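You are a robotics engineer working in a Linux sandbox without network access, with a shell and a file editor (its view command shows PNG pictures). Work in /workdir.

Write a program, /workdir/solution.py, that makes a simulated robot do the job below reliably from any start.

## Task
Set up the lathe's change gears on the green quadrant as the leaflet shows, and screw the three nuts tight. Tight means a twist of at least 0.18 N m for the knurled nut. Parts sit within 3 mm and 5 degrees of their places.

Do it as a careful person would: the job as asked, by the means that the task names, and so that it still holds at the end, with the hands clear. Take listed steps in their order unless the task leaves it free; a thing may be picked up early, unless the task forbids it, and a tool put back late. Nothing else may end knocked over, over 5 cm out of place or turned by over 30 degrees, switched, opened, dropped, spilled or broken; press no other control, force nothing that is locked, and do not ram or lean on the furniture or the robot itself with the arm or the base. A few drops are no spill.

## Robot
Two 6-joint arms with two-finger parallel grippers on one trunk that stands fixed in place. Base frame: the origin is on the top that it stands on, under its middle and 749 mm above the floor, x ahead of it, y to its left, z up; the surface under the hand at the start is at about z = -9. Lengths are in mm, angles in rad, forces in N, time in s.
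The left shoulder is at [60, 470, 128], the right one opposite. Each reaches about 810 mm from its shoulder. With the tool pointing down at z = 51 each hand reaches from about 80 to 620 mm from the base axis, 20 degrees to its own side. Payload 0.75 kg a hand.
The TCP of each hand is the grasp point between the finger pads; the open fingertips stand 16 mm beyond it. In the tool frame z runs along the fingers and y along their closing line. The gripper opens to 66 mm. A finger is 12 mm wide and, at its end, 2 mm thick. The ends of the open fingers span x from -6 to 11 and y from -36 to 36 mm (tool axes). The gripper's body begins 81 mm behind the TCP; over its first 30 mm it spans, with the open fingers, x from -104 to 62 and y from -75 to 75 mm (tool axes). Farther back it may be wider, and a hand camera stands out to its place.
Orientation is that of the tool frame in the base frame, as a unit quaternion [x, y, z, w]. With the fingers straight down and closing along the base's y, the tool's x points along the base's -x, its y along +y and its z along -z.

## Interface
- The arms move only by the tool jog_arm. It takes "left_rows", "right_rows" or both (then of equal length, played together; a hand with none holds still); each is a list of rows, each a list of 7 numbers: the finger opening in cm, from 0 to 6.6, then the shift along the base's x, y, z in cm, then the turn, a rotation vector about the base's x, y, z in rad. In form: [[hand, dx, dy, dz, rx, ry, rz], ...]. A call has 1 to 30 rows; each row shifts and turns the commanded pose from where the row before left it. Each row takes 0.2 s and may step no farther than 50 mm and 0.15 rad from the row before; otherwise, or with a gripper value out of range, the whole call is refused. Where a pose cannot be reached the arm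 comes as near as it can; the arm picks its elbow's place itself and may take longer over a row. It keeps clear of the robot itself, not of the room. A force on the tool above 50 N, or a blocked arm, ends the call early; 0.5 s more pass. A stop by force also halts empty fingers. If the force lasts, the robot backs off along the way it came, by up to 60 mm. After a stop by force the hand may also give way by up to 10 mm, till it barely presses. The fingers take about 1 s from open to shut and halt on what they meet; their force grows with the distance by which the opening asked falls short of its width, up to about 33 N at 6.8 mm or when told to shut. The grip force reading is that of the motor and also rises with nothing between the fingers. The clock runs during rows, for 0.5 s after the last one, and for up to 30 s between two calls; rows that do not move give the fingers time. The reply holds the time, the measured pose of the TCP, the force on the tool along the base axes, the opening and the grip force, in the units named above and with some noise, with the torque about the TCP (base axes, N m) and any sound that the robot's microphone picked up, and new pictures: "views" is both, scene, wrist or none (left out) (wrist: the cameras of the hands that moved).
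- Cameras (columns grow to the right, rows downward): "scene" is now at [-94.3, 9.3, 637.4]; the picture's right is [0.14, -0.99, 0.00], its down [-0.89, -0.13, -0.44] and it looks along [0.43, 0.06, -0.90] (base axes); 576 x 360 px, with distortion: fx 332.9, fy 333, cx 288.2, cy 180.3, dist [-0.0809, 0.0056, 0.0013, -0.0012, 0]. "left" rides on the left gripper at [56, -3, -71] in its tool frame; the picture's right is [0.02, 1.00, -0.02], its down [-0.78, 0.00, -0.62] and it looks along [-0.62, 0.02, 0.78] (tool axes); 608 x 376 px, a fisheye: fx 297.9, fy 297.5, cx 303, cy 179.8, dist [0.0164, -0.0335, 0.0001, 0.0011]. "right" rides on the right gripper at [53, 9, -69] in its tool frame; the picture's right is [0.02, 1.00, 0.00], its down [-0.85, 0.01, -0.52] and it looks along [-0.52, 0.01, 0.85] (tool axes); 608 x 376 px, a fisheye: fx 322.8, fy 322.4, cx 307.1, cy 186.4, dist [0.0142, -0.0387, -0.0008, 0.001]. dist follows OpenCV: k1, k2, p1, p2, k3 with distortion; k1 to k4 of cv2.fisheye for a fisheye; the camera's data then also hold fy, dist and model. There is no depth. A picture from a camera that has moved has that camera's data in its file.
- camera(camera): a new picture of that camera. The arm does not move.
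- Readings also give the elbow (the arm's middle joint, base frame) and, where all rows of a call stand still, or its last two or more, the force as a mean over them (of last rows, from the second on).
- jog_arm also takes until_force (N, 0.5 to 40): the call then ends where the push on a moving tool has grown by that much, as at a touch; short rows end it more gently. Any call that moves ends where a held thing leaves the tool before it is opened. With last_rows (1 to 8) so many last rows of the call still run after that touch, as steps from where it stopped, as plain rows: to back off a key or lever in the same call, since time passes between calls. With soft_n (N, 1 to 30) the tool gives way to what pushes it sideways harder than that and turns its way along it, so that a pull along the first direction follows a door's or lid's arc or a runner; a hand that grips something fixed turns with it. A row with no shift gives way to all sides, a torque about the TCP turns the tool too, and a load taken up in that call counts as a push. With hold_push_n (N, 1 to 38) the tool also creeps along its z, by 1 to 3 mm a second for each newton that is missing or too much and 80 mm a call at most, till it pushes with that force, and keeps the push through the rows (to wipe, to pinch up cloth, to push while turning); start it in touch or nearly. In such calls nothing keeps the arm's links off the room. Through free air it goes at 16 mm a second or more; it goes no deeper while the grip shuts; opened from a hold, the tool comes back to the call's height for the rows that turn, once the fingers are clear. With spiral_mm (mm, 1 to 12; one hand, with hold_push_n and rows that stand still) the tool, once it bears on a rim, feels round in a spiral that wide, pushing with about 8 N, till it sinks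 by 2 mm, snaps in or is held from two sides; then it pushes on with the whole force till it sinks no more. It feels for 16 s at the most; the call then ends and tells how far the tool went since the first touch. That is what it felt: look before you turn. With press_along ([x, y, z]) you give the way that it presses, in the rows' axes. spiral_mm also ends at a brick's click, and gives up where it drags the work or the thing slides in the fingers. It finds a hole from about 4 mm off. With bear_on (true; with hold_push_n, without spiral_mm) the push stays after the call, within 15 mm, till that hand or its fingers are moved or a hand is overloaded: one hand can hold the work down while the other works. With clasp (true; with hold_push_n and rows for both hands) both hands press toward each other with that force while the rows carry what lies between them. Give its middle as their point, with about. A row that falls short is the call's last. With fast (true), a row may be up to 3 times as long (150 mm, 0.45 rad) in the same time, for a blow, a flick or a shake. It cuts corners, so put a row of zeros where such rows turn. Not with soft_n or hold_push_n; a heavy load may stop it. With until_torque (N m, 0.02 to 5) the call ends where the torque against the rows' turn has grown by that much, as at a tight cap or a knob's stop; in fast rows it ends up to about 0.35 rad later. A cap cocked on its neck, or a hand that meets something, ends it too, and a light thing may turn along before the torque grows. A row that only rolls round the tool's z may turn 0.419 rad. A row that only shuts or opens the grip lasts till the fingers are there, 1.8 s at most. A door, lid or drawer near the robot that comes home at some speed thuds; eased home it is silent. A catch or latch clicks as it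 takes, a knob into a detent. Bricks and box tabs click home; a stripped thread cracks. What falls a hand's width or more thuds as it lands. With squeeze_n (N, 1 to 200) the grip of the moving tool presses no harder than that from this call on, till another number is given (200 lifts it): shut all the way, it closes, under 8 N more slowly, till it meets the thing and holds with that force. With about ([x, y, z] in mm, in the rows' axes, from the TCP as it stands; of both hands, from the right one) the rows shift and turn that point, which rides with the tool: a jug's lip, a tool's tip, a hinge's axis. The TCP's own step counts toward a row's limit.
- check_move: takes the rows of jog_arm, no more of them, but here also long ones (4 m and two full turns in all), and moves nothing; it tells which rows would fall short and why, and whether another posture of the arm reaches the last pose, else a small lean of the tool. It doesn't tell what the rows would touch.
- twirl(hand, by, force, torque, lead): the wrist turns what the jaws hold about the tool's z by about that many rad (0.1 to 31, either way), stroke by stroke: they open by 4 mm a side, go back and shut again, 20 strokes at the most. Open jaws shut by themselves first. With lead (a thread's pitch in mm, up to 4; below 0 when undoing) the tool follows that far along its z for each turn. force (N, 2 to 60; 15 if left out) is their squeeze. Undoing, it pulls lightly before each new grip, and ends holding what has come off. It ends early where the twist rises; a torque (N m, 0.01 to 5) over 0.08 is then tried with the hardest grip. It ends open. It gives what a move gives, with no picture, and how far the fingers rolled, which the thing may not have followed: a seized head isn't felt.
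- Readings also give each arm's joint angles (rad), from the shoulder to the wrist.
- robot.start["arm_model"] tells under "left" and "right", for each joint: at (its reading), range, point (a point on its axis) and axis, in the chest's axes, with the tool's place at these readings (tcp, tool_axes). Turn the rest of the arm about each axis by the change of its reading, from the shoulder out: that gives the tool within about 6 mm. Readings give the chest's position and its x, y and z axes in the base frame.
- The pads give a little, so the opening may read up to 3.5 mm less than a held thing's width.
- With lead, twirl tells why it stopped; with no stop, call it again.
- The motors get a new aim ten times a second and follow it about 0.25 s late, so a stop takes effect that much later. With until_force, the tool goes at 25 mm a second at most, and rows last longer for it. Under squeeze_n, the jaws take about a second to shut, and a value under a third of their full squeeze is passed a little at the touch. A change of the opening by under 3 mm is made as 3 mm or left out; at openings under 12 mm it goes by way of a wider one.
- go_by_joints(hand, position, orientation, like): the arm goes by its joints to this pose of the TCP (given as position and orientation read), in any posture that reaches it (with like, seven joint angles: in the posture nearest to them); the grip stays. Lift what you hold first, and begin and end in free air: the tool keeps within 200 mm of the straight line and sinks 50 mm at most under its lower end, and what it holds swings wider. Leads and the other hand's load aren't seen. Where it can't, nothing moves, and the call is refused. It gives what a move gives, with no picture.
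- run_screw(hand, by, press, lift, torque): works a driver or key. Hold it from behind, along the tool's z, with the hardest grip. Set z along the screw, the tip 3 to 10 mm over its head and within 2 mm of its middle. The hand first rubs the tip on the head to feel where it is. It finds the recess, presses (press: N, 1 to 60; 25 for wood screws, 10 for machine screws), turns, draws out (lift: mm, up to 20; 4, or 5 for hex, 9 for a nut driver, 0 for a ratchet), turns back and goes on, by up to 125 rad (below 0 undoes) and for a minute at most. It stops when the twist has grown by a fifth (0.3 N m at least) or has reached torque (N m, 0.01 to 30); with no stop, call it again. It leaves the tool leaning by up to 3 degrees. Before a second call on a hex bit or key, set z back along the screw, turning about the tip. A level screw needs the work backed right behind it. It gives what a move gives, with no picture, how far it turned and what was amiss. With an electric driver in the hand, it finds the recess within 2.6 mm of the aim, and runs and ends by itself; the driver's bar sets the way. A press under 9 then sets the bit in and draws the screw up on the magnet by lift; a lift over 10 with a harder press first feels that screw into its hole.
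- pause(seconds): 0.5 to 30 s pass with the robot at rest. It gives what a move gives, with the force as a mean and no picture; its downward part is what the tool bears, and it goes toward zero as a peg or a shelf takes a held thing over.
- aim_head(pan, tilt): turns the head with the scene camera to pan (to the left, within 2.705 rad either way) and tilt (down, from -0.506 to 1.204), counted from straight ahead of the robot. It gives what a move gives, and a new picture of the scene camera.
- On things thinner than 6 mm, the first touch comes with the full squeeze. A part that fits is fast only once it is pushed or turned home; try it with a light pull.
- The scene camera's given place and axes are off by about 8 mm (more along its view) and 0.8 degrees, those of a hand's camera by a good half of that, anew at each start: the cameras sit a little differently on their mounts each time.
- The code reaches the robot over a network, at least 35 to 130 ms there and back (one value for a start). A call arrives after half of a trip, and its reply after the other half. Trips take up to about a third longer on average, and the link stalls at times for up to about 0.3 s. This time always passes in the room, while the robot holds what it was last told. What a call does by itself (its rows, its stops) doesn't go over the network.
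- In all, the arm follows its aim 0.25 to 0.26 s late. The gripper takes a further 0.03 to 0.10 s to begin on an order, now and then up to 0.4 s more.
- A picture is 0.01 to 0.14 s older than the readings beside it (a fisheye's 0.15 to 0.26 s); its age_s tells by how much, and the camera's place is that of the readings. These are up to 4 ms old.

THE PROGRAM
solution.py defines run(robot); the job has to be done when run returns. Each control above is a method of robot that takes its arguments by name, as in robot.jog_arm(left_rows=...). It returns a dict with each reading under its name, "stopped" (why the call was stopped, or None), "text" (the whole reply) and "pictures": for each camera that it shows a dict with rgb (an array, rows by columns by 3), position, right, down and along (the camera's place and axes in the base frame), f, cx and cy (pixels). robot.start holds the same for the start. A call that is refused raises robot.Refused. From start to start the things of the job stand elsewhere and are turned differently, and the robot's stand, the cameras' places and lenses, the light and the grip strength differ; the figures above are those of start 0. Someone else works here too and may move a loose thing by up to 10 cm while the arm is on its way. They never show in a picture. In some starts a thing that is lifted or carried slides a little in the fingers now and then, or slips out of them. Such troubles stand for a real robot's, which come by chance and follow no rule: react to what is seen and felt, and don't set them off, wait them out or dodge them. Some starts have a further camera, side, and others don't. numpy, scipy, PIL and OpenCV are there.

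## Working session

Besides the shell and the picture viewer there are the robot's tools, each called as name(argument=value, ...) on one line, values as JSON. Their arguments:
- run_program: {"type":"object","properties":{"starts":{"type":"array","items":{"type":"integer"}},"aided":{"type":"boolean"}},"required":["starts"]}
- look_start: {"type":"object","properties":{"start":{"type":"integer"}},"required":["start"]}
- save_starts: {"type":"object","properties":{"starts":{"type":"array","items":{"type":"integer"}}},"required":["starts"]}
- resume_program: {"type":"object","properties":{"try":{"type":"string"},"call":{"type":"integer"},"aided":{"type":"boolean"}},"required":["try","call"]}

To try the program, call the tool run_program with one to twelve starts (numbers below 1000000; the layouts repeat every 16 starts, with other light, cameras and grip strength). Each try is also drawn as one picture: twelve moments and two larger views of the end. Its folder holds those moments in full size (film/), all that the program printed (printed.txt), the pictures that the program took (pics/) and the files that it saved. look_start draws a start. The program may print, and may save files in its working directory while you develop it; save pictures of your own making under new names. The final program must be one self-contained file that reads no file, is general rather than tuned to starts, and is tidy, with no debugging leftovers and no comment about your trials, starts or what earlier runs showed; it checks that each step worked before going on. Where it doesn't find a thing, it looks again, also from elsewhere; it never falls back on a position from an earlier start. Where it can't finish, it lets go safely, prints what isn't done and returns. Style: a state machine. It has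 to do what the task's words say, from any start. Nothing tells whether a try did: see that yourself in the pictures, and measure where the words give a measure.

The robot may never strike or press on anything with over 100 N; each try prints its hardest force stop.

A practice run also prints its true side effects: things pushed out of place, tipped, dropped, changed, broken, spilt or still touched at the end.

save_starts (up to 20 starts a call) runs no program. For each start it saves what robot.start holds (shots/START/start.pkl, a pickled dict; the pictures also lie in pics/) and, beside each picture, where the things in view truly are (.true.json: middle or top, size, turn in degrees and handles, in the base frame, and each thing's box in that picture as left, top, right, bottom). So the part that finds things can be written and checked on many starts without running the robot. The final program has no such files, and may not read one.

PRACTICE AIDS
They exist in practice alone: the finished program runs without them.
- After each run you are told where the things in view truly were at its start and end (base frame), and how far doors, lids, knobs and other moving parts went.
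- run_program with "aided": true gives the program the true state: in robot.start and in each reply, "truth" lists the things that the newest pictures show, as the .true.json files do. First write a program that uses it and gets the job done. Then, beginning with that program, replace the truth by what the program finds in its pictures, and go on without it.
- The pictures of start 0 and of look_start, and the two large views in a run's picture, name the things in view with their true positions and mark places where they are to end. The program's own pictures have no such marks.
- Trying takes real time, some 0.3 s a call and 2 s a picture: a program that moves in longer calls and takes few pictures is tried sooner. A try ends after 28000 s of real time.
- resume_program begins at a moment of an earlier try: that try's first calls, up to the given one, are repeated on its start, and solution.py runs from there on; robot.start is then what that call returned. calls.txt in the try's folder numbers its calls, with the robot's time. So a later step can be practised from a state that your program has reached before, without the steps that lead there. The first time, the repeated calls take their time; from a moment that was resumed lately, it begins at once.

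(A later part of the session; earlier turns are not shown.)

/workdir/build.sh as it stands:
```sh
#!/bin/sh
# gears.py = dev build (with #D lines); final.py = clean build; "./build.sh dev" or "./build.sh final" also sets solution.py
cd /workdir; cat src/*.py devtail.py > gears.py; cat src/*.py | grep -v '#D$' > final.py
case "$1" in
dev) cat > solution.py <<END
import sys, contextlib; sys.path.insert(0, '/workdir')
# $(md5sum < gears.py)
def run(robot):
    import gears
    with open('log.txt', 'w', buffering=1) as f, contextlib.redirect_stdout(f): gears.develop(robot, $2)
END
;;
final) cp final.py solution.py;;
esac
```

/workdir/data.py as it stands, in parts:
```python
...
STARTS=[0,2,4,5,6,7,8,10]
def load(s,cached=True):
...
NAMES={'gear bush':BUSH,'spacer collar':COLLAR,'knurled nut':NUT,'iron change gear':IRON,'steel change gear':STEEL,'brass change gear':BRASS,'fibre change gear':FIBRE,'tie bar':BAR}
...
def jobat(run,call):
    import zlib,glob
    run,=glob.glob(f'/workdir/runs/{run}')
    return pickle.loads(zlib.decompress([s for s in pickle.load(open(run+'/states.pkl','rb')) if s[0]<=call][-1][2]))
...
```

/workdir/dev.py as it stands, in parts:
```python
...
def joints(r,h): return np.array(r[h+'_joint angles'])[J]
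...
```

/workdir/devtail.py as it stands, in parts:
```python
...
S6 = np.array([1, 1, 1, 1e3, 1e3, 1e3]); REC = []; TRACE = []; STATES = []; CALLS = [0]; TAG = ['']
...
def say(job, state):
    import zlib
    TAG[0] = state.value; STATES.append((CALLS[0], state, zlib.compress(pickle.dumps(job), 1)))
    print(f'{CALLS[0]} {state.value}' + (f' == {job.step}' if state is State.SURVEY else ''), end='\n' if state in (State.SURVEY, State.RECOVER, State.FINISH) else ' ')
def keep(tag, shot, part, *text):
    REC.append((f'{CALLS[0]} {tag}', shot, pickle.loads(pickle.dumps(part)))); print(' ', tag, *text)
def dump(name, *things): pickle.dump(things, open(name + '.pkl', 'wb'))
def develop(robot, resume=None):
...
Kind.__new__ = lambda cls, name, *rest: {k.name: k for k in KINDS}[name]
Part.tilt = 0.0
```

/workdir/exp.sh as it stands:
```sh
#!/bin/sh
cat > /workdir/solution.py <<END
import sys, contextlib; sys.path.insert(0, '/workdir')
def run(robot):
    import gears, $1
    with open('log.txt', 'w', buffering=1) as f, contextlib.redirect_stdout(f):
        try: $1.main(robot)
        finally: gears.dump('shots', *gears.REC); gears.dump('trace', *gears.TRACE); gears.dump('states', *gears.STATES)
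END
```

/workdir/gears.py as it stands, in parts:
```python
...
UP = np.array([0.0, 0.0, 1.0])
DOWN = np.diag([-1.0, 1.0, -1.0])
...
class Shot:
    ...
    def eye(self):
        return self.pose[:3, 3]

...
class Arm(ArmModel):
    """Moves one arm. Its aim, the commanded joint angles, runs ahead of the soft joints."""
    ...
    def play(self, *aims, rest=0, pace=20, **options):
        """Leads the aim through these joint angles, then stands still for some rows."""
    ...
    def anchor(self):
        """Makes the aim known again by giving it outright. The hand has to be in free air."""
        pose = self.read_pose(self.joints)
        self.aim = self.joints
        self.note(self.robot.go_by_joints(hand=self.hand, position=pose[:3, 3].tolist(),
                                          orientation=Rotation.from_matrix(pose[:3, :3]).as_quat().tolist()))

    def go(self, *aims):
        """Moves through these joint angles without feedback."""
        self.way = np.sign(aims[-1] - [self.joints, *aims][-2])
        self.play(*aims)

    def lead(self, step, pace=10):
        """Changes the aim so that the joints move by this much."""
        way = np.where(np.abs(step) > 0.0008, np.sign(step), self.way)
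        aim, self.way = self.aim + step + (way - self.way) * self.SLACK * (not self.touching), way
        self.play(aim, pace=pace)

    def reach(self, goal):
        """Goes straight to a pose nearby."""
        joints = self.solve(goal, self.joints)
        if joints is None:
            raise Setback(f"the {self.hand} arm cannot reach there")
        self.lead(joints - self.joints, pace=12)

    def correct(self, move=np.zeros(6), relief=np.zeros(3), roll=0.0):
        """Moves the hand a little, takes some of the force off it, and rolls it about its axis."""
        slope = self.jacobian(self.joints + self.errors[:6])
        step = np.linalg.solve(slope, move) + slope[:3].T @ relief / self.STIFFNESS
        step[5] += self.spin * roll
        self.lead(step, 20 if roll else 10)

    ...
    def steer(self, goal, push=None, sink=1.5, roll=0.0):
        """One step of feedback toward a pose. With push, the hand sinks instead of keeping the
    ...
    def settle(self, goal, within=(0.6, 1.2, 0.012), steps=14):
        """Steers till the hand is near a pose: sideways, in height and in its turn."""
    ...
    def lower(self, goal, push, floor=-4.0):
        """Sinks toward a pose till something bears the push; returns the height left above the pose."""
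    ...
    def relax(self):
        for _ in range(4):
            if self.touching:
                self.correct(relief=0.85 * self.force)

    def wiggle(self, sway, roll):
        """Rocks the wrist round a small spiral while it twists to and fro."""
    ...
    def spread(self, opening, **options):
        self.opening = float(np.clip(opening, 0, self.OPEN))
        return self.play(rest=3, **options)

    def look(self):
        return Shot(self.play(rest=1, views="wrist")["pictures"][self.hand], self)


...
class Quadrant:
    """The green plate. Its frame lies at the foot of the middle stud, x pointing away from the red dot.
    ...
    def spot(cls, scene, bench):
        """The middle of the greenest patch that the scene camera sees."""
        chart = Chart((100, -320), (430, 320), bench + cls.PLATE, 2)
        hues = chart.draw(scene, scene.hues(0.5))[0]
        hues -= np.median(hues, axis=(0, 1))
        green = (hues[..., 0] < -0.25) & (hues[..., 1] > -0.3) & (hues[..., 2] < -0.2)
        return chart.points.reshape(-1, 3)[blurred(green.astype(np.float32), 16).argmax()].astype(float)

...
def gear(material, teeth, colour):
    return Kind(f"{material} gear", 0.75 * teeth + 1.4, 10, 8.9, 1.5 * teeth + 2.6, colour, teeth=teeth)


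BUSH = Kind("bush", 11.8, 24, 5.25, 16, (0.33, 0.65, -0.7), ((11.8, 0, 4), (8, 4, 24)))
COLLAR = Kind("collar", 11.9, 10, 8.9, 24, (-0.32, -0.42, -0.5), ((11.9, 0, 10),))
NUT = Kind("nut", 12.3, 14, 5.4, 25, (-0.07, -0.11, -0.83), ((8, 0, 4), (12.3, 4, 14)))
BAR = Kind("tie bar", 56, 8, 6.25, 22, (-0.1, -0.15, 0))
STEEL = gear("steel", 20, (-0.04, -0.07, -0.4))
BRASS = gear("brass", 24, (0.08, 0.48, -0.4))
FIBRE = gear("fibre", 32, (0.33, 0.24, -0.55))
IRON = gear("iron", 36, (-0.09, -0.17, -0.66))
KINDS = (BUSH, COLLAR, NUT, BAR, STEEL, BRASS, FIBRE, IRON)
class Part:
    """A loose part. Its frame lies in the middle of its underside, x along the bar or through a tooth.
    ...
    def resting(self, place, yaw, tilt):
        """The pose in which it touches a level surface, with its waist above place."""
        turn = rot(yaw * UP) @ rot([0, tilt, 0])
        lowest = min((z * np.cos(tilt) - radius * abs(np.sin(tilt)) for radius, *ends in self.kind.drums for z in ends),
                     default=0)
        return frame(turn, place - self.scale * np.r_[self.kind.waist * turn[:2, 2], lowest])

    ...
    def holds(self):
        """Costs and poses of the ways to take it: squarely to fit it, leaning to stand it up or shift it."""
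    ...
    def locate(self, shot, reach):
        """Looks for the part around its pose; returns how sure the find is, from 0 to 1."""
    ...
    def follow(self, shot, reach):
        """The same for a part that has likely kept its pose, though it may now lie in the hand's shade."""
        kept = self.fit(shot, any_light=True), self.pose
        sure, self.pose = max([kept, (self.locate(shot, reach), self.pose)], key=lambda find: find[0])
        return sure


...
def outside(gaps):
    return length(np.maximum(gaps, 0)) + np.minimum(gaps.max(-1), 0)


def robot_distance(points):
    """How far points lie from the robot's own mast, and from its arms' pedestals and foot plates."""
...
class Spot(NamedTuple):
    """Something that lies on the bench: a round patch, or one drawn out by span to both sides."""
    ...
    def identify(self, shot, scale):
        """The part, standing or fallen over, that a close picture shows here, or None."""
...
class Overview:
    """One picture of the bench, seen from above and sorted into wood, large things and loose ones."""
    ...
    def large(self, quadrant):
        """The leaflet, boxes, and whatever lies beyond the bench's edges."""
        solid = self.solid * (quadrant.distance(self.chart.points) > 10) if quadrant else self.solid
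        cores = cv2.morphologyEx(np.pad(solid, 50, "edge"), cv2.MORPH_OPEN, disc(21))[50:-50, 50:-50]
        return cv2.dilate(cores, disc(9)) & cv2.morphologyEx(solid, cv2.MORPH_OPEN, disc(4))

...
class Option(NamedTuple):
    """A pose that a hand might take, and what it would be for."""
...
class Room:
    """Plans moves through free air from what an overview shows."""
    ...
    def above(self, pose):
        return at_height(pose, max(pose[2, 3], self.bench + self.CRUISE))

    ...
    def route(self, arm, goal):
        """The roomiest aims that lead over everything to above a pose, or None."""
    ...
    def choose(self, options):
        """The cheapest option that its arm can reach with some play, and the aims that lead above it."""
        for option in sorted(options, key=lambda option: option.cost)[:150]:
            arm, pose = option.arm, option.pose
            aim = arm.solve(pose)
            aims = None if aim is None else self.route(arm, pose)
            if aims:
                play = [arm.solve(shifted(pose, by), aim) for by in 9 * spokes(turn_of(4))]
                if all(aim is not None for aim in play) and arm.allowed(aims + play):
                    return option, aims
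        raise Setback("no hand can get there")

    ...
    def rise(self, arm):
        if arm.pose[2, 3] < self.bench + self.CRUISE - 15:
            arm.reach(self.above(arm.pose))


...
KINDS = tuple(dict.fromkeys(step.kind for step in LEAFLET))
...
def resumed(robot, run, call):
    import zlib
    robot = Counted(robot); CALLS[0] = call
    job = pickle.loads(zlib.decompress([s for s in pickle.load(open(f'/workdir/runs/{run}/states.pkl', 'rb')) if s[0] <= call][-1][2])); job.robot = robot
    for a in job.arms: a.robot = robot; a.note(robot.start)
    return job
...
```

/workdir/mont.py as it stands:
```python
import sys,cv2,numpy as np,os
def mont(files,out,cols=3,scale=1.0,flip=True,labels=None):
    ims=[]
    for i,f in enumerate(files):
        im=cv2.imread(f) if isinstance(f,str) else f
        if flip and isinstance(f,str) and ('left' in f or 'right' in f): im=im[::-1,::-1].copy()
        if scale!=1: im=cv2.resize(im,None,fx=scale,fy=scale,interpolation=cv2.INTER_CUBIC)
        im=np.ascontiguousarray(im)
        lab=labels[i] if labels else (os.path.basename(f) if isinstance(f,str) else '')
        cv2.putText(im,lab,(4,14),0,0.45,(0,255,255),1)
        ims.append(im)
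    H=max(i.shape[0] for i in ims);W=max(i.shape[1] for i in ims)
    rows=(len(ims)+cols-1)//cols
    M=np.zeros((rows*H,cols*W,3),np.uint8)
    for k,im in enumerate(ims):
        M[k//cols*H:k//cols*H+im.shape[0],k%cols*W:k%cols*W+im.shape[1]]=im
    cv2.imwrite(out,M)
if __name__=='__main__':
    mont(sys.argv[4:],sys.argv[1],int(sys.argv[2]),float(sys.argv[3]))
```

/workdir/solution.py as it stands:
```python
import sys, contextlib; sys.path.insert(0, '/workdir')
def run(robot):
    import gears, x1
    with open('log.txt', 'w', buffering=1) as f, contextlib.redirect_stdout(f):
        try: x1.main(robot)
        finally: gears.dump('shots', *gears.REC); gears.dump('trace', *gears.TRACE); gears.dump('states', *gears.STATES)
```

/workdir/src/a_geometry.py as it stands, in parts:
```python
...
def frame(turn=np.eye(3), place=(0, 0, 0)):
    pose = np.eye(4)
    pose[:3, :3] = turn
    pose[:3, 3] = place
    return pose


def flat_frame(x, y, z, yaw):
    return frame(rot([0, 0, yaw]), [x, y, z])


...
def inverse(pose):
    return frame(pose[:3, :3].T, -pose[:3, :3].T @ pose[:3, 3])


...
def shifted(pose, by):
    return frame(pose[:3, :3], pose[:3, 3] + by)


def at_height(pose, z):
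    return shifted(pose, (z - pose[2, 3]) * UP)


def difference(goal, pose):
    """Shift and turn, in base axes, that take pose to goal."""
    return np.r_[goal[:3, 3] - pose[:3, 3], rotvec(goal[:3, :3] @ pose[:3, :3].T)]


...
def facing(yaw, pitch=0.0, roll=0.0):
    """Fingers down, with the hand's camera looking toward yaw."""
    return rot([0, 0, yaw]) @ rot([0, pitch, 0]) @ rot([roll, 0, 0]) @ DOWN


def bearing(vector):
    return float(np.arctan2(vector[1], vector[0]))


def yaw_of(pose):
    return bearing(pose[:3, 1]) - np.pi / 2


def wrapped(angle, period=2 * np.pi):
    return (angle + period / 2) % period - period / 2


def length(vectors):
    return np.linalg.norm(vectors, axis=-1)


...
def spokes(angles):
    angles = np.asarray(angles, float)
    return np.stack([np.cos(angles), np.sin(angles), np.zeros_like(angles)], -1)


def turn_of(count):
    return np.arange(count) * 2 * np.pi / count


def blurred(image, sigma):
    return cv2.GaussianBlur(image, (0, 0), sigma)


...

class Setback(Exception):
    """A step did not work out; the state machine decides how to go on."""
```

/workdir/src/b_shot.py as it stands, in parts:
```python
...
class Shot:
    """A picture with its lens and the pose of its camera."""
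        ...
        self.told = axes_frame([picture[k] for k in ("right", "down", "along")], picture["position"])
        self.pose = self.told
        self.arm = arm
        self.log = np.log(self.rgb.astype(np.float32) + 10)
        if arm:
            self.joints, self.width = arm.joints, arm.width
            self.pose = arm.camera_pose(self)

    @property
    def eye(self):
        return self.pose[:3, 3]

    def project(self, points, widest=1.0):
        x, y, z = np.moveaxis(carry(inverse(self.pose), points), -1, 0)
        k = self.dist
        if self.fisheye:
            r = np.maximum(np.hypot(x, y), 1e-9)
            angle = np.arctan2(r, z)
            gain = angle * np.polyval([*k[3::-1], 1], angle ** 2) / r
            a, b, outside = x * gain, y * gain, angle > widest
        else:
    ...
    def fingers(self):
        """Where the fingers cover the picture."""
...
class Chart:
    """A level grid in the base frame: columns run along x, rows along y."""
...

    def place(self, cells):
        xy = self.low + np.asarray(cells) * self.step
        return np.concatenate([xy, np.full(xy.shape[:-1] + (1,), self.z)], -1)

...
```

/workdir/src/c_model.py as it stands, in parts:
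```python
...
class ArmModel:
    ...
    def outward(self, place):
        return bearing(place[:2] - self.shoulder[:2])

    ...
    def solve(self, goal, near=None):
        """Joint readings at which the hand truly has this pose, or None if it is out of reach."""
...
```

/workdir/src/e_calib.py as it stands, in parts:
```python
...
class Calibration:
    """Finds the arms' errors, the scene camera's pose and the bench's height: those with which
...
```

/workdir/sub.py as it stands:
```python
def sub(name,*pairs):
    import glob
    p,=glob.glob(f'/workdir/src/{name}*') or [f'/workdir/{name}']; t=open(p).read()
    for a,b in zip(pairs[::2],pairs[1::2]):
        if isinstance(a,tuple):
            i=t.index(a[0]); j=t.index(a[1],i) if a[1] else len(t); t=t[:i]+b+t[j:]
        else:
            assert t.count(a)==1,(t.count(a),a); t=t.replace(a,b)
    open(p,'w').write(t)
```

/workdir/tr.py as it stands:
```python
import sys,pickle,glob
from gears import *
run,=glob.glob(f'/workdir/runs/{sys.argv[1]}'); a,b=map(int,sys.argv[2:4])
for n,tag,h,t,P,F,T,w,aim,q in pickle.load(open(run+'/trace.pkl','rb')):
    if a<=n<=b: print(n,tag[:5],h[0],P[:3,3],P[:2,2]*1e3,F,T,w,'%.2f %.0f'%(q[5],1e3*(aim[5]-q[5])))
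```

View /workdir/view/a.png

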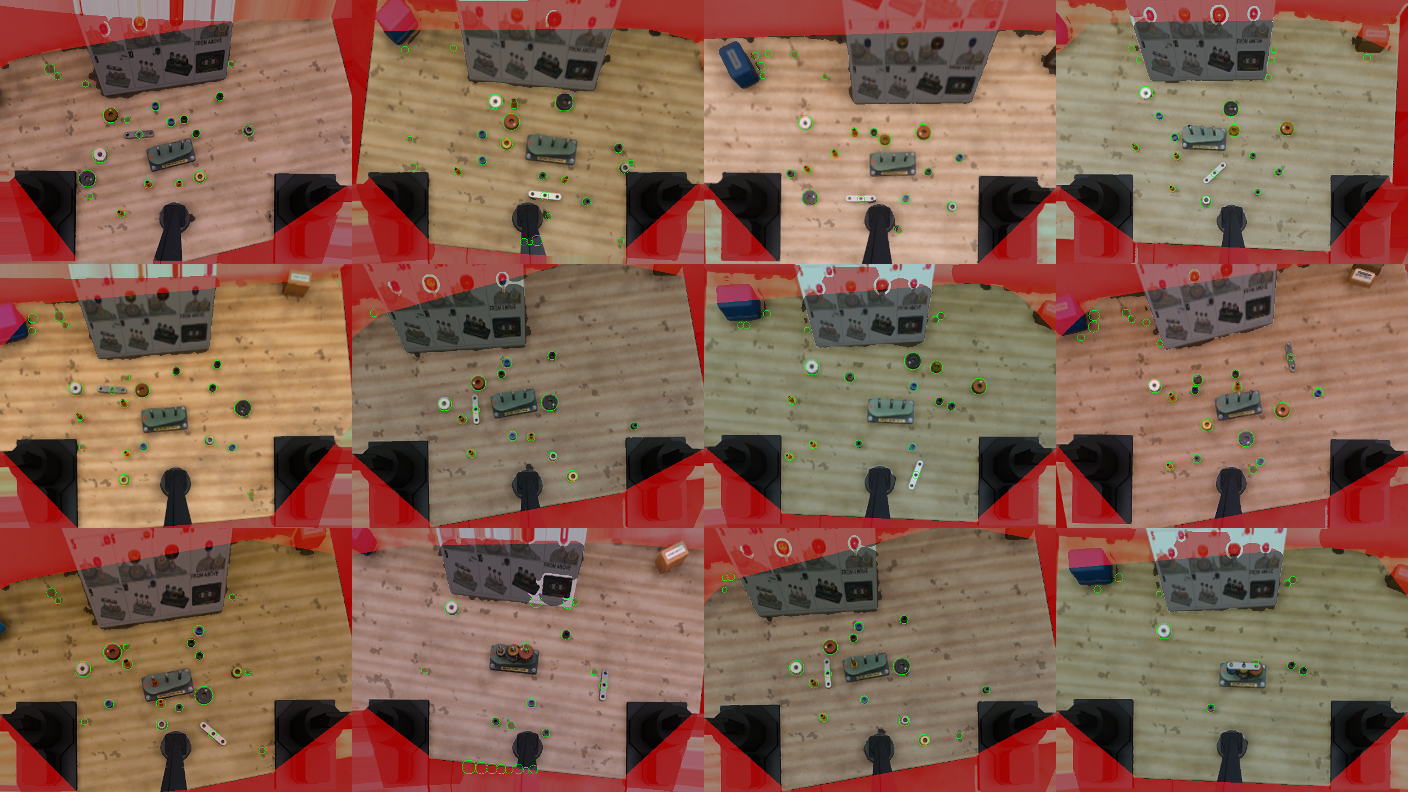

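```bash
cd /workdir && export OMP_NUM_THREADS=1 OPENBLAS_NUM_THREADS=1 && python3 - <<'E'
from sub import sub
sub('i_',"""        usable = (np.abs(points[..., :2] - (270, 0)) < (360, 570)).all(-1) & (self.large(quadrant) == 0)
""","""        usable = (np.abs(points[..., :2] - (270, 0)) < (360, 600)).all(-1) & (self.top() > self.large(quadrant))
""")
sub('j_',("        large = overview.large(quadrant)","    def clearance"),'''        ahead = self.chart.points[..., 0]
        self.gaps = []
        for mask in (overview.large(quadrant) * (ahead > 200), (1 - overview.top()) * (ahead > 450)):
            inside, around = (np.minimum(cv2.distanceTransform(side, cv2.DIST_L2, 5), 500) for side in (mask, 1 - mask))
            self.gaps.append((around - inside) * self.chart.step)

    def distance(self, points):
        """How far points lie from everything. Large things count as boxes and as leaning boards,
        and the bench's far edges as walls."""
        cells = (points[..., :2] - self.chart.low) / self.chart.step
        gap, wall = (map_coordinates(gaps, [cells[..., 1], cells[..., 0]], order=1, mode="nearest") for gaps in self.gaps)
        height = points[..., 2] - self.bench
        return np.min([outside(np.stack([gap, height - 55], -1)), np.maximum(0.9 * gap + 0.43 * height, height - 300),
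                       wall, robot_distance(points), *(thing.distance(points) for thing in (self.quadrant, *self.spots))],
                      axis=0)

''',
"def clearance(self, poses, opening, apart_from=None):","def clearance(self, poses, opening):",
"self.distance(points, apart_from) - balls","self.distance(points) - balls",
("    def options(","    def route"),'''    def priced(self, options, opening, margin=0):
        """Those options to which the hand can come straight down, dearer by how awkward they are."""
        options = list(options)
        clear = [self.clearance([shifted(option.pose, lift * UP) for option in options], opening) - margin
                 for lift in (0, 20, 50, 110) if options]
        for option, *room in zip(options, *clear):
            arm, wrist = option.arm, carry(option.pose, -200 * UP)
            turn = wrapped(yaw_of(option.pose) - arm.outward(wrist) - 0.3 * arm.side)
            if min(room) > 0 and 170 < arm.stretch(wrist) < 580:
                cost = max(14 - min(room), 0) / 7 + 0.15 * abs(turn) + ((arm.stretch(wrist) - 400) / 170) ** 4
                yield option._replace(cost=option.cost + cost)

''',
("                play = [arm.solve","                if all(aim is not None"),'''                play = [arm.solve(shifted(pose, by + lift * UP), aim) for lift in (35, 0) for by in 11 * spokes(turn_of(4))]
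''',
("    def travel(","    def rise"),"",
"    purpose: object = None\n","",
'"""A pose that a hand might take, and what it would be for."""','"""A pose that a hand might take."""')
sub('d_',("    def lead(","    def reach"),'''    def lead(self, step, pace=10, creep=0.0):
        """Changes the aim so that the joints move by this much. The last of a roll may be crept through."""
        way = np.where(np.abs(step) > 0.0008, np.sign(step), self.way)
        aim, self.way = self.aim + step + (way - self.way) * self.SLACK * (not self.touching), way
        shares = (1, 0.67, 0.33, 0) if creep else (0,)
        self.play(*(aim - share * creep * np.eye(6)[5] for share in shares), pace=pace)

''',
"        self.lead(step, 20 if roll else 10)\n","        self.lead(step, 20 if roll else 10, self.spin * np.clip(roll, 0, 0.03))\n")
E
cat > src/k_job.py <<'E'
# ---------------------------------------------------------------- the job

class Step(NamedTuple):
    """A part, its stud counted from the middle one, its height over the plate, and the gear it meshes with."""
    kind: Kind
    stud: int
    level: float
    mate: Kind = None

    def __str__(self):
        return f"{self.kind.name} on the {('first', 'middle', 'last')[self.stud + 1]} stud"


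# The leaflet's steps. The first stud is the one by the red dot.
LEAFLET = (Step(BUSH, -1, 0), Step(BUSH, 0, 0), Step(BUSH, 1, 0),
           Step(IRON, 0, 4), Step(STEEL, -1, 4, IRON), Step(COLLAR, 1, 4),
           Step(BRASS, 0, 14), Step(FIBRE, 1, 14, BRASS), Step(COLLAR, -1, 14),
           Step(BAR, 0, 24), Step(NUT, -1, 32), Step(NUT, 0, 32), Step(NUT, 1, 32))
# The twist that a nut needs, and what the wrist's own friction adds to its reading.
TIGHT, WRIST_FRICTION = 0.18, 0.05
# How many setbacks and regrips one step may take.
PATIENCE = 12

# Views that calibrate an arm, as for the left one: the point looked at (None for the quadrant),
# the hand's yaw from the arm's direction, the camera's distance, and the hand's pitch and roll.
CALIBRATION_VIEWS = (((330, 260), -0.5, 260, 0.1, 0.2), ((240, 220), 1.1, 250, 0.3, 0),
                     ((140, 200), 0.1, 240, -0.15, -0.25), ((250, 170), -1.4, 230, 0.3, 0),
                     (None, -1.1, 200, 0, 0.25), (None, -0.4, 175, 0, 0), (None, 0, 220, -0.3, 0),
                     (None, 0.3, 180, 0.15, -0.3), (None, 1.1, 185, 0, 0), ((270, 130), 2.2, 230, 0.2, 0))


class State(Enum):
    PREPARE = "prepare"
    CALIBRATE = "calibrate"
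    SURVEY = "survey"
    SEARCH = "search"
    APPROACH = "approach"
    GRASP = "grasp"
    SET_DOWN = "set_down"
    CARRY = "carry"
    THREAD = "thread"
    SCREW = "screw"
    PRESS = "press"
    INSPECT = "inspect"
    RECOVER = "recover"
    FINISH = "finish"


class Job:
    """The state machine. Each state is a method that returns the next state or raises a Setback.
    One arm works at a time while the other is parked."""

    def __init__(self, robot):
        self.robot = robot
        self.arms = [Arm(robot, hand) for hand in ("left", "right")]
        self.steps, self.fitted = list(LEAFLET), {}
        self.bench, self.scene_pose, self.quadrant, self.room = -5.0, None, None, None
        self.arm, self.part, self.grip = self.arms[0], None, None
        self.begin_step()

    def begin_step(self):
        self.setbacks, self.regrips, self.tried = 0, 0, []
        self.on_stud, self.felt_home, self.released_at = False, False, 0.0

    def run(self):
        state = State.PREPARE
        while state and self.setbacks < PATIENCE + 6:
            say(self, state)  #D
            try:
                state = getattr(self, state.value)()
            except (Setback, self.robot.Refused, ValueError, cv2.error) as trouble:
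                if not isinstance(trouble, Setback): print(__import__("traceback").format_exc())  #D
                print(f"Setback in {state.value}: {trouble}")
                self.setbacks += 1
                state = State.RECOVER if self.setbacks < PATIENCE + 3 else State.FINISH
        for step in self.steps:
            print(f"Not done: {step}")

    @property
    def step(self):
        return self.steps[0]

    @property
    def scale(self):
        return self.quadrant.scale

    @property
    def target(self):
        return self.quadrant.point(self.step.stud, self.step.level)

    @property
    def exhausted(self):
        return self.setbacks + self.regrips >= PATIENCE

    def height_of(self, level):
        """How far a level on the stud lies above the present step's seat."""
        return (level - self.step.level) * self.scale

    # ---- moving about

    def park(self):
        arm = self.arm
        pose = frame(DOWN, [280, 470 * arm.side, 260])
        if length(arm.pose[:3, 3] - pose[:3, 3]) > 45:
            if self.room:
                self.room.rise(arm)
            arm.go(*(self.room and self.room.route(arm, pose) or [arm.solve(pose)]))
            arm.anchor()

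    def use(self, arm):
        if arm is not self.arm:
            self.park()
            self.arm = arm

    def travel(self, options):
        """Takes a hand to above the best of these options and returns its pose."""
        options = sorted(options, key=lambda option: option.cost)
        self.use(options[0].arm if options else self.arm)
        option, aims = self.room.choose(options)
        self.use(option.arm)
        self.arm.go(*aims)
        return option.pose

    # ---- getting to know the bench

    def scene(self):
        shot = Shot(self.robot.camera(camera="scene")["pictures"]["scene"])
        if self.scene_pose is not None:
            shot.pose = self.scene_pose
        return shot

    def viewpoint(self, arm, point, turn, distance):
        """The hand's pose, so turned, from which its camera has a point in free view."""
        sight = arm.mount[:3, 3] + distance * np.array([-0.37, 0, 0.93])
        return self.room.above(frame(turn, point - turn @ sight + 6 * UP))

    def calibration_view(self, point, yaw, distance, pitch, roll):
        arm, out = self.arm, self.arm.outward(point)
        pose = self.viewpoint(arm, point, facing(out + yaw * arm.side, pitch, roll * arm.side), distance)
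        poses = [shifted(pose, -back * spokes(way))
                 for back in range(0, 120, 15) for way in (out, 0, np.pi)[:3 if back else 1]]
        clear = self.room.clearance(poses, arm.opening)
        return self.view(Option(rank, arm, pose) for rank, pose in enumerate(poses) if clear[rank] > 20)

    def close_view(self, point):
        options = (Option(1.5 * abs(pitch), arm, self.viewpoint(arm, point, facing(yaw, pitch), 215))
                   for arm in self.arms for yaw in turn_of(8) + self.setbacks for pitch in (0, 0.35, 0.7, -0.35))
        return self.view(self.room.priced(options, Arm.OPEN, margin=20))

    def view(self, options):
        """A picture from the best of these options, or None if no hand can get to any."""
        try:
            self.travel(options)
        except NoWay:
            return None
        return self.arm.look()

    def prepare(self):
        for self.arm in self.arms:
            self.park()
        self.robot.aim_head(pan=0, tilt=1.15)
        return State.CALIBRATE

    def calibrate(self):
        """Finds the arms' and cameras' errors, the bench's height and the quadrant."""
        scene, shots, close = self.scene(), [], []
        near = Quadrant.spot(scene, self.bench)
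        self.room = Room(Overview(scene, self.bench), Spot(near, 100, None))
        for arm in self.arms:
            self.use(arm)
            for place, yaw, *rest in CALIBRATION_VIEWS:
                point = np.array([place[0], place[1] * arm.side, 0.0]) if place else near + 10 * UP
                shot = self.calibration_view(point, yaw + 0.3 * np.sin(2 * self.setbacks), *rest)
                shots += [shot] if shot else []
                close += [shot] if shot and not place else []
        self.park()
        dump("cal", scene, shots)  #D
        calibration = Calibration(self.arms, scene, shots, self.bench)
        agreed = calibration.solve()
        print("  agreed", agreed, "bench %.1f" % calibration.bench)  #D
        for arm in self.arms:
            if sum(shot.arm is arm and count >= 8 for shot, count in zip(shots, agreed)) < 5:
                raise Setback(f"the {arm.hand} hand's pictures do not agree")
        self.bench, self.scene_pose = calibration.bench, scene.pose
        self.quadrant = Quadrant(close, Quadrant.spot(scene, self.bench), self.bench)
        print("  quadrant", self.quadrant.pose[:3, 3], "%.3f %.3f" % (self.quadrant.yaw, self.scale))  #D
        return State.SURVEY

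    def survey(self):
        """Sees from the head what now lies where."""
        self.park()
        overview = Overview(self.scene(), self.bench)
        self.room = Room(overview, self.quadrant, overview.spots(self.quadrant))
        return State.FINISH if self.exhausted else State.SEARCH

    # ---- fetching a part

    def fitters(self):
        """The arms that can work at the present stud, each with how awkward that is for it."""
        stretches = {arm: arm.stretch(self.target) for arm in self.arms}
        limit = max(555, min(stretches.values()))
        return {arm: ((stretch - 470) / 100) ** 2 for arm, stretch in stretches.items() if stretch <= limit}

    def tries_at(self, place):
        return [pose for pose in self.tried if length(pose[:2, 3] - place[:2]) < 20]

    def promise(self, spot):
        """Ranks a spot: low if it looks like the next part and lies handy for it."""
        unlike = spot.unlike(self.step.kind, self.scale)
        handy = min(abs(arm.stretch(spot.place) - 390) for arm in self.fitters())
        rival = unlike - min(spot.unlike(kind, self.scale) for kind in KINDS)
        return max(unlike, 2.3) + min(rival, 1) + min(handy / 250, 0.8) + 0.5 * len(self.tries_at(spot.place))

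    def search(self):
        """Looks closely at the likeliest spots, then all over the bench, till it sees the next part."""
        for arm in self.arms:
            arm.opening = Arm.OPEN
        spots = sorted(self.room.spots, key=self.promise)
        places = [spot.place for spot in spots] + list(Chart((10, -490), (560, 500), self.bench, 122).places)
        while places:
            place = places.pop(0)
            shot = self.close_view(place)
            if not shot:
                continue
            places = [other for other in places if length(other - place) > 60]
            for spot in [*spots, *Overview(shot, self.bench).spots(self.quadrant)]:
                part = spot.identify(shot, self.scale) if length(spot.place - place) < 100 else None
                if spot.place is place: keep("far", shot, part or Part(self.step.kind, self.scale, place), place[:2], "unlike %.1f" % spot.unlike(self.step.kind, self.scale), part and "%s %.2f tilt %.1f" % (part.kind.name, part.sure, part.tilt))  #D
                if part and part.kind is self.step.kind:
                    self.part = part
                    self.room.spots = [other for other in spots if spot.distance(other.place) > 2]
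                    return State.APPROACH
        self.regrips += 3
        raise Setback(f"no {self.step.kind.name} is to be seen")

    def approach(self):
        """Brings a hand over the part and looks once more, in case it has been moved."""
        part, fitters = self.part, self.fitters()
        opening = min(part.kind.grip * self.scale + 18, Arm.OPEN)
        options = []
        for arm in self.arms:
            arm.opening = opening
            for cost, pose in part.holds():
                again = sum(1.5 + np.cos(yaw_of(pose) - yaw_of(other)) for other in self.tries_at(pose[:3, 3]))
                options.append(Option(max(cost, fitters.get(arm, 3)) + again, arm, pose))
        goal = self.travel(self.room.priced(options, opening))
        self.tried.append(goal)
        self.arm.reach(shifted(goal, 42 * UP))
        place, yaw, shot = part.place, part.yaw, self.arm.look()
        sure = part.follow(shot, 8)
        keep("seen", shot, part, "%s sure %.2f" % (self.arm.hand, sure), part.place - place)  #D
        if sure < 0.33:
            raise Setback(f"the {part.kind.name} is no longer there")
        turn = part.yaw - yaw if part.kind is BAR or part.tilt else 0
        self.grip = inverse(flat_frame(*part.place, turn) @ shifted(goal, -place)) @ part.pose
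        return State.GRASP

    def holding(self):
        return self.arm.opening == 0 and abs(self.arm.width - self.step.kind.grip * self.scale + 1) < 2.5

    def grasp(self):
        arm, part = self.arm, self.part
        goal = part.pose @ inverse(self.grip)
        arm.settle(shifted(goal, (26 if part.tilt else part.height + 6) * UP), (1.2, 4, 0.02))
        arm.settle(goal, (0.8, 0.8, 0.012))
        arm.spread(0)
        if not self.holding():
            raise Setback(f"the fingers did not shut on the {part.kind.name}")
        across = arm.pose[:3, 1] * (1, 1, 0)
        part.pose = expected = shifted(part.pose, across * ((arm.pose[:3, 3] - part.place) @ across))
        shot = arm.look()
        sure = part.follow(shot, 3)
        keep("shut", shot, part, "w %.1f sure %.2f" % (arm.width - part.kind.grip * self.scale, sure), difference(part.pose, expected)[:3] @ arm.pose[:3, :3])  #D
        if sure < 0.33:
            part.pose = expected
        square = length(self.grip[:2, 3]) < 5 and self.grip[2, 2] < -0.999
        self.grip = inverse(arm.pose) @ part.pose
        self.room.rise(arm)
        return State.CARRY if square and arm in self.fitters() else State.SET_DOWN

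    def set_down(self):
        """Puts the part, as upright as it will go, where an arm that reaches the stud can take it squarely."""
        arm, room, part = self.arm, self.room, self.part
        places = Chart((130, -300), (400, 301), self.bench, 15).places
        spare = np.minimum(room.distance(places + 5 * UP) - part.kind.radius * self.scale,
                           room.distance(places + 150 * UP) - 45)
        stretch = np.min([fitter.stretch(places) for fitter in self.fitters()], axis=0)
        costs = np.maximum(45 - spare, 0) / 8 + length(places - arm.pose[:3, 3]) / 400
        costs += sum(((value - 430) / 130) ** 4 for value in (stretch, arm.stretch(places)))
        tilt = max(np.arccos(np.clip(-self.grip[2, 2], -1, 1)) - Part.LEAN, 0)
        options = (Option(costs[k], arm, part.resting(places[k], yaw, tilt) @ inverse(self.grip))
                   for k in [k for k in np.argsort(costs) if spare[k] > 10][:36:3] for yaw in turn_of(12) + self.setbacks)
        goal = self.travel(room.priced(options, arm.width + 16))
        arm.reach(shifted(goal, 25 * UP))
        arm.settle(shifted(goal, 12 * UP), (2, 3, 0.015))
        height = arm.lower(goal, 7, -1.5)
        print("  put", goal[:2, 3], "%.1f" % height, arm.force)  #D
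        arm.release(16)
        self.regrips += 1
        return State.SURVEY

    # ---- fitting it

    def carry(self):
        """Brings the part over its stud and sees whether it has slid in the fingers."""
        arm, part = self.arm, self.part
        out = arm.outward(self.target)
        yaws = [out + 2.2] if part.kind is NUT else [self.quadrant.yaw, self.quadrant.yaw + np.pi]
        goal = self.travel(Option(abs(wrapped(yaw - out)), arm, self.seat(yaw) @ inverse(self.grip)) for yaw in yaws)
        arm.settle(shifted(goal, (self.height_of(Quadrant.STUD) + 14) * UP), (2, 3, 0.02))
        if not self.holding():
            raise Setback(f"the {part.kind.name} is no longer in the hand")
        shot = arm.look()
        part.pose = arm.pose @ self.grip
        sure = part.follow(shot, 6)
        grip = inverse(arm.pose) @ part.pose
        keep("hover", shot, part, "sure %.2f" % sure, (difference(grip, self.grip) * S6)[[0, 1, 5]], "stretch %.0f" % arm.stretch(self.target))  #D
        if length(grip[:3, 3] - self.grip[:3, 3]) > 1.5 + 0.3 * self.regrips and (sure > 0.35 or self.regrips < 3):
            self.room.rise(arm)
            return State.SET_DOWN
        if part.kind.teeth and sure > 0.55:
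            self.grip = grip
        return State.THREAD

    def seat(self, hand_yaw):
        """The part's pose on its stud with the hand turned about so: along the studs, or tooth in gap."""
        kind, mate = self.step.kind, self.fitted.get(self.step.mate)
        yaw = hand_yaw - yaw_of(inverse(self.grip))
        if kind is BAR:
            yaw += wrapped(self.quadrant.yaw - yaw, np.pi)
        elif mate:
            toward = bearing(self.target - mate.place)
            meshing = toward + np.pi + (np.pi - mate.kind.teeth * (mate.yaw - toward)) / kind.teeth
            yaw += wrapped(meshing - yaw, 2 * np.pi / kind.teeth)
        return flat_frame(*self.target, yaw)

    def entered(self):
        """Whether the part in the hand is so far on that it can be let go."""
        kind = self.step.kind
        limit = self.height_of(BUSH.height) - 1.8 if kind.push_fit else 12.3 * self.scale if kind is NUT else 2.5
        return (self.arm.pose @ self.grip)[2, 3] - self.target[2] < limit

    def thread(self):
        """Lowers the part over its stud, rocking it wherever it catches."""
        arm, kind = self.arm, self.step.kind
        self.part.pose = self.seat(yaw_of(arm.pose))
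        goal = self.part.pose @ inverse(self.grip)
        push, floor = (15, self.height_of(BUSH.height) - 7) if kind.push_fit else (8, -3)
        arm.settle(shifted(goal, (self.height_of(Quadrant.STUD) + 4) * UP))
        self.on_stud = True
        self.released_at = arm.lower(goal, push, floor)
        print("  lowered %.1f" % self.released_at, difference(goal, arm.pose)[:2], arm.force)  #D
        for sway in (0, 0.012, 0.024, 0.036):
            if not self.entered():
                arm.wiggle(sway, 0.03 if kind is BAR else 0.1)
                self.released_at = arm.lower(goal, push, floor)
                print("  wiggled %.1f" % self.released_at, difference(goal, arm.pose)[:2], arm.force)  #D
        if not self.entered():
            raise Setback(f"the {kind.name} does not go on")
        if kind is NUT:
            return State.SCREW
        arm.release(10)
        return State.PRESS if kind.push_fit else State.INSPECT

    def over_stud(self, height, pad=2.5):
        """The hand's pose, turned as it is, with its fingertips that far above the step's seat."""
        turn = facing(yaw_of(self.arm.pose))
        return frame(turn, self.target + (height + 16) * UP - pad * turn[:, 0])

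    def stroke(self, pad):
        """Turns the nut as far as the wrist goes; returns the twist at which it stood fast, if it did.
        It creeps once the nut resists, since fingers that slip on it also walk off it."""
        arm, twists, walked = self.arm, [], 0.0
        while len(twists) < 6 and walked < 5 and (twists or arm.spin * arm.joints[5] < 2.3):
            goal = self.over_stud(7 * self.scale, pad)
            push = 5 if arm.pose[2, 3] > goal[2, 3] - 2 and not twists else 0
            arm.steer(goal, push, 0.1 * push, 0.03 if twists else 0.35)
            twist = arm.reply[f"{arm.hand}_ft_torque"][2]
            walked = length(difference(self.over_stud(0, pad), arm.pose)[:2])
            twists = twists + [twist] if twist > TIGHT or walked > 2.5 else []
        print("  stroke", difference(goal, arm.pose)[:3], arm.force, twists)  #D
        return np.median(twists[-3:]) if len(twists) >= 3 else 0.0

    def screw(self):
        arm, tips = self.arm, 7 * self.scale
        for _ in range(14):
            pad = 0 if self.holding() else 2.5
            if pad:
                arm.reach(self.over_stud(tips + 21))
                arm.correct(roll=-2.6 - arm.spin * arm.joints[5])
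                arm.settle(self.over_stud(tips + 19), (1.5, 3, 0.02))
                arm.settle(self.over_stud(tips), (0.8, 1, 0.012))
                arm.spread(0)
            if not self.holding():
                self.on_stud = arm.width > 14
                raise Setback("the fingers do not find the nut on its stud")
            twist = self.stroke(pad)
            arm.release(10)
            if twist >= TIGHT + WRIST_FRICTION:
                self.released_at = 0.0
                return State.PRESS
        raise Setback("the nut does not get tight")

    def press(self):
        """Pushes a gear or collar home with the fingertips, and feels how high it or a nut stands."""
        arm, kind = self.arm, self.step.kind
        push = (43 if self.setbacks else 38) if kind.push_fit else 8
        top = self.over_stud(self.part.height)
        arm.settle(shifted(top, (self.released_at + 6) * UP), (1.5, 2, 0.02))
        arm.spread({NUT: 13, COLLAR: 18.4}.get(kind, 21) * self.scale)
        arm.settle(shifted(top, (self.released_at + 4) * UP), (0.6, 2, 0.012))
        height = arm.lower(top, push)
        for roll in (0.15, -0.25):
            if height > 2 and kind.push_fit:
                print("  stalled %.1f" % height)  #D
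                arm.wiggle(0, roll)
                height = arm.lower(top, push)
        print("  pressed %.1f" % height, difference(top, arm.pose)[:2], arm.force)  #D
        arm.relax()
        if height > 2.5:
            raise Setback(f"the {kind.name} is not home")
        self.felt_home = height > -3
        return State.INSPECT

    def inspect(self):
        """Sees that the part has stayed in its place, and how a gear's teeth stand."""
        arm, part, seat = self.arm, self.part, self.part.pose
        self.room.rise(arm)
        for _ in range(3):
            shot = arm.look()
            sure = part.locate(shot, 2)
            keep("after", shot, part, "sure %.2f" % sure, part.pose[:3, 3] - self.target)  #D
            seen = sure > 0.33 and length(part.pose[:3, 3] - self.target) < 3
            part.pose = part.pose if seen else seat
            if seen or self.felt_home:
                self.fitted[self.steps.pop(0).kind] = part
                self.begin_step()
                return State.SURVEY if self.steps else State.FINISH
            arm.correct(roll=-0.5 * arm.spin * np.sign(arm.joints[5]))
        self.on_stud = False
        raise Setback(f"the {part.kind.name} is not on its stud")

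    # ---- when something has gone wrong, and the end

    def recover(self):
        """Gets the hand clear and goes on from where the part now is: in the hand, on the stud or loose."""
        arm = self.arm
        if self.holding() and not (self.on_stud and self.entered()):
            self.on_stud = False
            arm.relax()
        elif arm.opening == 0:
            arm.release(max(self.step.kind.grip * self.scale - arm.width, 0) + 10)
        if self.room:
            self.room.rise(arm)
        arm.anchor()
        if self.holding():
            return State.SET_DOWN
        if self.exhausted or not self.steps:
            return State.FINISH
        if not self.on_stud:
            return State.SURVEY if self.quadrant else State.PREPARE
        self.released_at = self.height_of(BUSH.height)
        if self.step.kind is NUT:
            arm.spread(NUT.grip * self.scale + 10)
            return State.SCREW
        return State.PRESS if self.step.kind.push_fit else State.INSPECT

    def finish(self):
        arm = self.arm
        if arm.opening == 0:
            arm.lower(at_height(arm.pose, self.bench + 22), 7)
            arm.release(16)
        self.park()


def run(robot):
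    return develop(robot)  #D
    Job(robot).run()
E
python3 - <<'E'
from sub import sub
sub('a_','''class Setback(Exception):
    """A step did not work out; the state machine decides how to go on."""
''','''class Setback(Exception):
    """A step did not work out; the state machine decides how to go on."""


class NoWay(Setback):
    """No hand has room to get where it should."""
''')
sub('j_','raise Setback("no hand','raise NoWay("no hand',"in sorted(options, key=lambda option: option.cost)[:150]","in options[:150]","The cheapest option that","The first option that")
sub('b_','''    def place(self, cells):''','''    @property
    def places(self):
        return self.points.reshape(-1, 3).astype(float)

    def place(self, cells):''')
sub('g_',"chart.points.reshape(-1, 3)[blurred(green.astype(np.float32), 16).argmax()].astype(float)","chart.places[blurred(green.astype(np.float32), 16).argmax()]")
sub('devtail.py',"Part.tilt = 0.0","Part.tilt = 0.0\nRoom.__setstate__ = lambda a, d: a.__dict__.update(d, gaps=d.get('gaps') or [d['gap'], d['gap'] * 0 + 999])\nJob.regrips, Job.on_stud, Job.felt_home, Job.released_at = 0, False, False, 0.0")
E
./build.sh; cat > t_h.py <<'E'
from data import *
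S=pickle.load(open('set1.pkl','rb')); t0=time.time(); Q={s:load(s)[1] for s in STARTS}; low={}
for t,n,sh,sp,k in S:
    if 'far' not in t: continue
    p=sp.identify(sh,k); sc=Q[int(t.split()[0])]
    if (p and p.kind) is not NAMES.get(n) or (p and p.tilt): print('scene',t,p and (p.kind.name,p.tilt,p.sure))
    hs=Overview(sh,sc.bench).spots(sc.quadrant); h=min(hs,key=lambda h:length(h.place-sp.place),default=None); p=h and h.identify(sh,k)
    if (p and p.kind) is not NAMES.get(n) or (p and p.tilt): print('hand',t,h and '%.0f'%length(h.place-sp.place),p and (p.kind.name,p.tilt,p.sure))
print(time.time()-t0)
E
python3 t_h.py
```

```text
scene 0 far nylon change gear ('collar', 0.0, 0.5073529481887817)
hand 0 far nylon change gear 2 ('collar', 0.0, 0.5073529481887817)
hand 0 far tie bar 5 None
scene 0 far spacer collar ('collar', 3.141592653589793, 0.9577465057373047)
hand 0 far spacer collar 2 ('collar', 3.141592653589793, 0.9647887349128723)
hand 2 far fibre change gear 20 None
hand 4 far knurled nut None None
hand 5 far brass change gear 130 ('nut', 1.57, 0.614814817905426)
hand 7 far tie bar 116 None
scene 10 far spacer collar ('collar', 3.141592653589793, 0.7816901206970215)
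hand 10 far spacer collar 1 ('collar', 3.141592653589793, 0.7887324094772339)
hand 10 far gear bush None None
137.7072308063507
```

```bash
cd /workdir && export OMP_NUM_THREADS=1 OPENBLAS_NUM_THREADS=1 && python3 - <<'E'
from sub import sub
sub('d_','''    def spread(self, opening, **options):
        self.opening = float(np.clip(opening, 0, self.OPEN))
        return self.play(rest=3, **options)
''','''    def spread(self, opening):
        self.opening = float(np.clip(opening, 0, self.OPEN))
        self.play(rest=3)

    def release(self, by):
        self.relax()
        self.spread(self.width + by)
''')
sub('h_',"KINDS = (BUSH, COLLAR, NUT, BAR, STEEL, BRASS, FIBRE, IRON)\n",'''NYLON = gear("nylon", 28, (-0.08, -0.15, 0.2))
KINDS = (BUSH, COLLAR, NUT, BAR, STEEL, BRASS, FIBRE, IRON, NYLON)
# The tilts at which small parts can come to rest after a fall.
FALLEN = {BUSH: (1.76, np.pi), COLLAR: (np.pi / 2,), NUT: (np.pi / 2, np.pi)}
''')
sub('i_',"min((BUSH, COLLAR, NUT), key","min(FALLEN, key","for tilt in (1.76 if small is BUSH else 1.57, np.pi)]","for tilt in FALLEN[small]]")
E
./build.sh; cat > x2.py <<'E'
from gears import *
def tip(j,tilt,lean):
    p=j.part; holds=p.holds
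    def mine():
        if not p.tilt: p.pose=flat_frame(*p.pose[:3,3],j.arm.outward(p.place))
        for turn in (facing(p.yaw,-lean),facing(p.yaw+np.pi,lean)): yield 3,frame(turn,p.place+(0 if p.tilt else 3)*UP-turn@(2.5,0,11.5))
    p.holds=mine; j.approach(); j.grasp(); rest=p.resting
    p.resting=lambda place,yaw,t: rest(place,yaw,tilt)
    j.set_down(); at=(j.arm.pose@j.grip)[:3,3]; j.survey()
    sp=min(j.room.spots,key=lambda s:length(s.place-at)); print('moved',sp.place-at)
    for k in range(3):
        j.setbacks=k; a=j.arms[k%2]; a.opening=66
        sh=j.view(j.room.priced((Option(abs(pitch),a,j.viewpoint(a,sp.place,facing(a.outward(sp.place)+.9*(k-1),pitch),215)) for pitch in(0,.35,.7)),66,20))
        if sh: q=sp.identify(sh,j.scale); REC.append((f'{CALLS[0]} tip {p.kind.name} {tilt}',sh,sp)); print('ident',p.kind.name,tilt,q and (q.kind.name,q.tilt,q.sure,q.yaw))
    j.setbacks=j.regrips=0; j.room.spots=[s for s in j.room.spots if s is not sp]
    return q
def main(robot):
    Part.__getstate__=lambda s:{k:v for k,v in s.__dict__.items() if not callable(v)}
    j=resumed(robot,'028_start8',72)
    for kind in (NUT,BUSH,COLLAR):
        try:
            j.steps=[Step(kind,0,0)]; j.survey(); j.search()
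            j.part=tip(j,1.45,.72)
            if kind is not COLLAR and j.part and j.part.tilt: tip(j,min(j.part.tilt+1.45,3.14),.72)
        except Setback as e: print(e); j.recover()
    j.survey(); say(j,State.SURVEY)
E
./exp.sh x2
```

```text
(no output)
```

resume_program(try="028_start8", call=72)

```text
start 8: the program ran to its end; ended at 245 s after 32 calls; force stops 0; side effects: none; picture: runs/030_start8/film.png
truly, at the start (base frame, mm): steel change gear middle [381.0, 112.0, 1.0], turned -15.0 degrees; iron change gear middle [440.0, -119.0, 1.0], turned -144.0 degrees; brass change gear middle [417.0, -204.0, 1.0], turned 33.0 degrees; fibre change gear middle [348.0, -359.0, 1.0], turned 76.0 degrees; gear bush middle [132.0, 242.0, 8.0], turned 104.0 degrees; gear bush middle [88.0, 328.0, 8.0], turned 36.0 degrees; gear bush middle [292.0, 321.0, 8.0], turned 139.0 degrees; spacer collar middle [347.0, -121.0, 1.0], turned -10.0 degrees; spacer collar middle [127.0, -118.0, 1.0], turned 1.0 degrees; tie bar middle [25.0, -130.0, 0.0], turned -20.0 degrees; knurled nut middle [136.0, 76.0, 3.0], turned 22.0 degrees; knurled nut middle [292.0, -215.0, 3.0], turned -1.0 degrees; knurled nut middle [273.0, -258.0, 3.0], turned 20.0 degrees; leaflet middle [591.0, 43.0, 119.0], turned -86.0 degrees; nylon change gear middle [414.0, 249.0, 1.0], turned -68.0 degrees
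truly, at the end (base frame, mm):
```

```bash
cd /workdir; cat runs/030*/log.txt | cut -c1-200
```

```text
  far [143.7  75.1] unlike 1.4 nut 0.84 tilt 0.0
no hand can get there
  far [301.4 319.2] unlike 1.3 bush 0.83 tilt 0.0
no hand can get there
  far [ 132.4 -118.7] unlike 1.9 collar 0.81 tilt 0.0
the right arm cannot reach there
104 survey == collar on the middle stud
```

```bash
cd /workdir && export OMP_NUM_THREADS=1 OPENBLAS_NUM_THREADS=1 && python3 - <<'E'
from data import *
j=jobat('028_start8',73); a=j.arms[0]; print(a.limits.T)
for lean in(.72,-.72,.54):
  print(lean)
  for r in(200,300,400,500,600):
    print(r,' '.join(''.join('.' if a.solve(frame(facing(y-1,lean),a.shoulder*(1,1,0)+r*spokes(-1)+z*UP)) is None else 'x' for z in(15,135)) for y in turn_of(12)))
E
```

```text
[[-3.05 -1.82  0.03 -3.05 -1.83 -3.05]
 [ 3.05  1.22  3.11  3.05  2.2   3.05]]
0.72
200 xx xx xx xx xx xx .. xx xx xx xx xx
300 xx xx xx xx xx xx .. xx xx xx xx xx
400 x. xx xx xx xx xx .. xx xx xx xx xx
500 .. .. xx xx xx xx .. xx xx xx xx ..
600 .. .. .. .. xx xx .. xx xx .. .. ..
-0.72
200 .x xx xx xx xx xx .. xx xx xx xx xx
300 xx xx xx xx xx xx .. xx xx xx xx xx
400 xx xx xx xx xx xx .. xx xx xx xx xx
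500 xx xx xx xx xx .. .. .. xx xx xx xx
600 xx xx xx .. .. .. .. .. .. .. xx xx
0.54
200 xx xx xx xx xx xx .. xx xx xx xx xx
300 xx xx xx xx xx xx .. xx xx xx xx xx
400 xx xx xx xx xx xx .. xx xx xx xx xx
500 .. x. xx xx xx xx .. xx xx xx xx x.
600 .. .. .. .. xx xx .. xx xx .. .. ..
```

```bash
cd /workdir && export OMP_NUM_THREADS=1 OPENBLAS_NUM_THREADS=1 && python3 tr.py 030* 86 102 | cut -c1-130; grep -v jog runs/030*/calls.txt | tail -8 | tr '\n' ';'
```

```text
86  l [292.4 295.6 129.9] [-10.7   6.1] [-0.7  1.1  0.4] [-0.01, 0.07, -0.03] 66.0 2.25 8
88  l [280.  434.7 227.7] [-26.4   5.6] [ 0.5 -0.5 -1.2] [-0.02, 0.0, 0.03] 34.0 0.49 -456
89  l [278.8 468.  253.3] [-19.2   1.7] [-0.3 -1.3 -1.9] [0.02, -0.07, 0.04] 34.0 0.05 -11
93  r [ 257.5 -203.4  129.2] [ -7.7 -23.4] [-1.1 -2.1 -0.5] [0.02, -0.02, -0.05] 66.0 0.93 -320
94  r [ 113.6 -149.6  128.6] [ -4.8 -20.6] [-0.9 -3.3 -2. ] [0.03, 0.05, 0.02] 66.0 0.61 5
95  r [ 113.5 -149.6  128.6] [ -4.9 -20.6] [ 0.  -2.5 -0.5] [0.06, 0.02, 0.03] 66.0 0.61 5
97  r [ 130.2 -126.   124.4] [127.6 628.9] [ 0.3  2.7 -0.5] [-0.06, 0.07, -0.03] 42.0 -0.01 -0
99  r [ 244.7 -196.   124.7] [112.3 596.1] [-2.6 -0.1  0.3] [-0.02, -0.04, -0.05] 42.0 -1.07 1067
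100  r [ 257.6 -204.4  125. ] [-58.2 377.6] [-0.8 -2.4 -0.1] [0.02, -0.03, 0.04] 42.0 -0.24 236
101  r [ 260.4 -226.2  137.4] [-14.3 -10.9] [0.9 2.9 0.6] [0.05, 0.01, -0.03] 42.0 0.87 -877
102  r [ 277.6 -468.6  254.3] [-17.2   0.3] [-1.7  0.5 -1.7] [0.01, -0.03, -0.01] 42.0 -0.00 -5
87 187.2 s go_by_joints;90 197.6 s go_by_joints;91 197.7 s camera;92 199.2 s check_move;96 213.3 s check_move;98 218.8 s go_by_joints;103 244.8 s go_by_joints;104 244.9 s camera;
```

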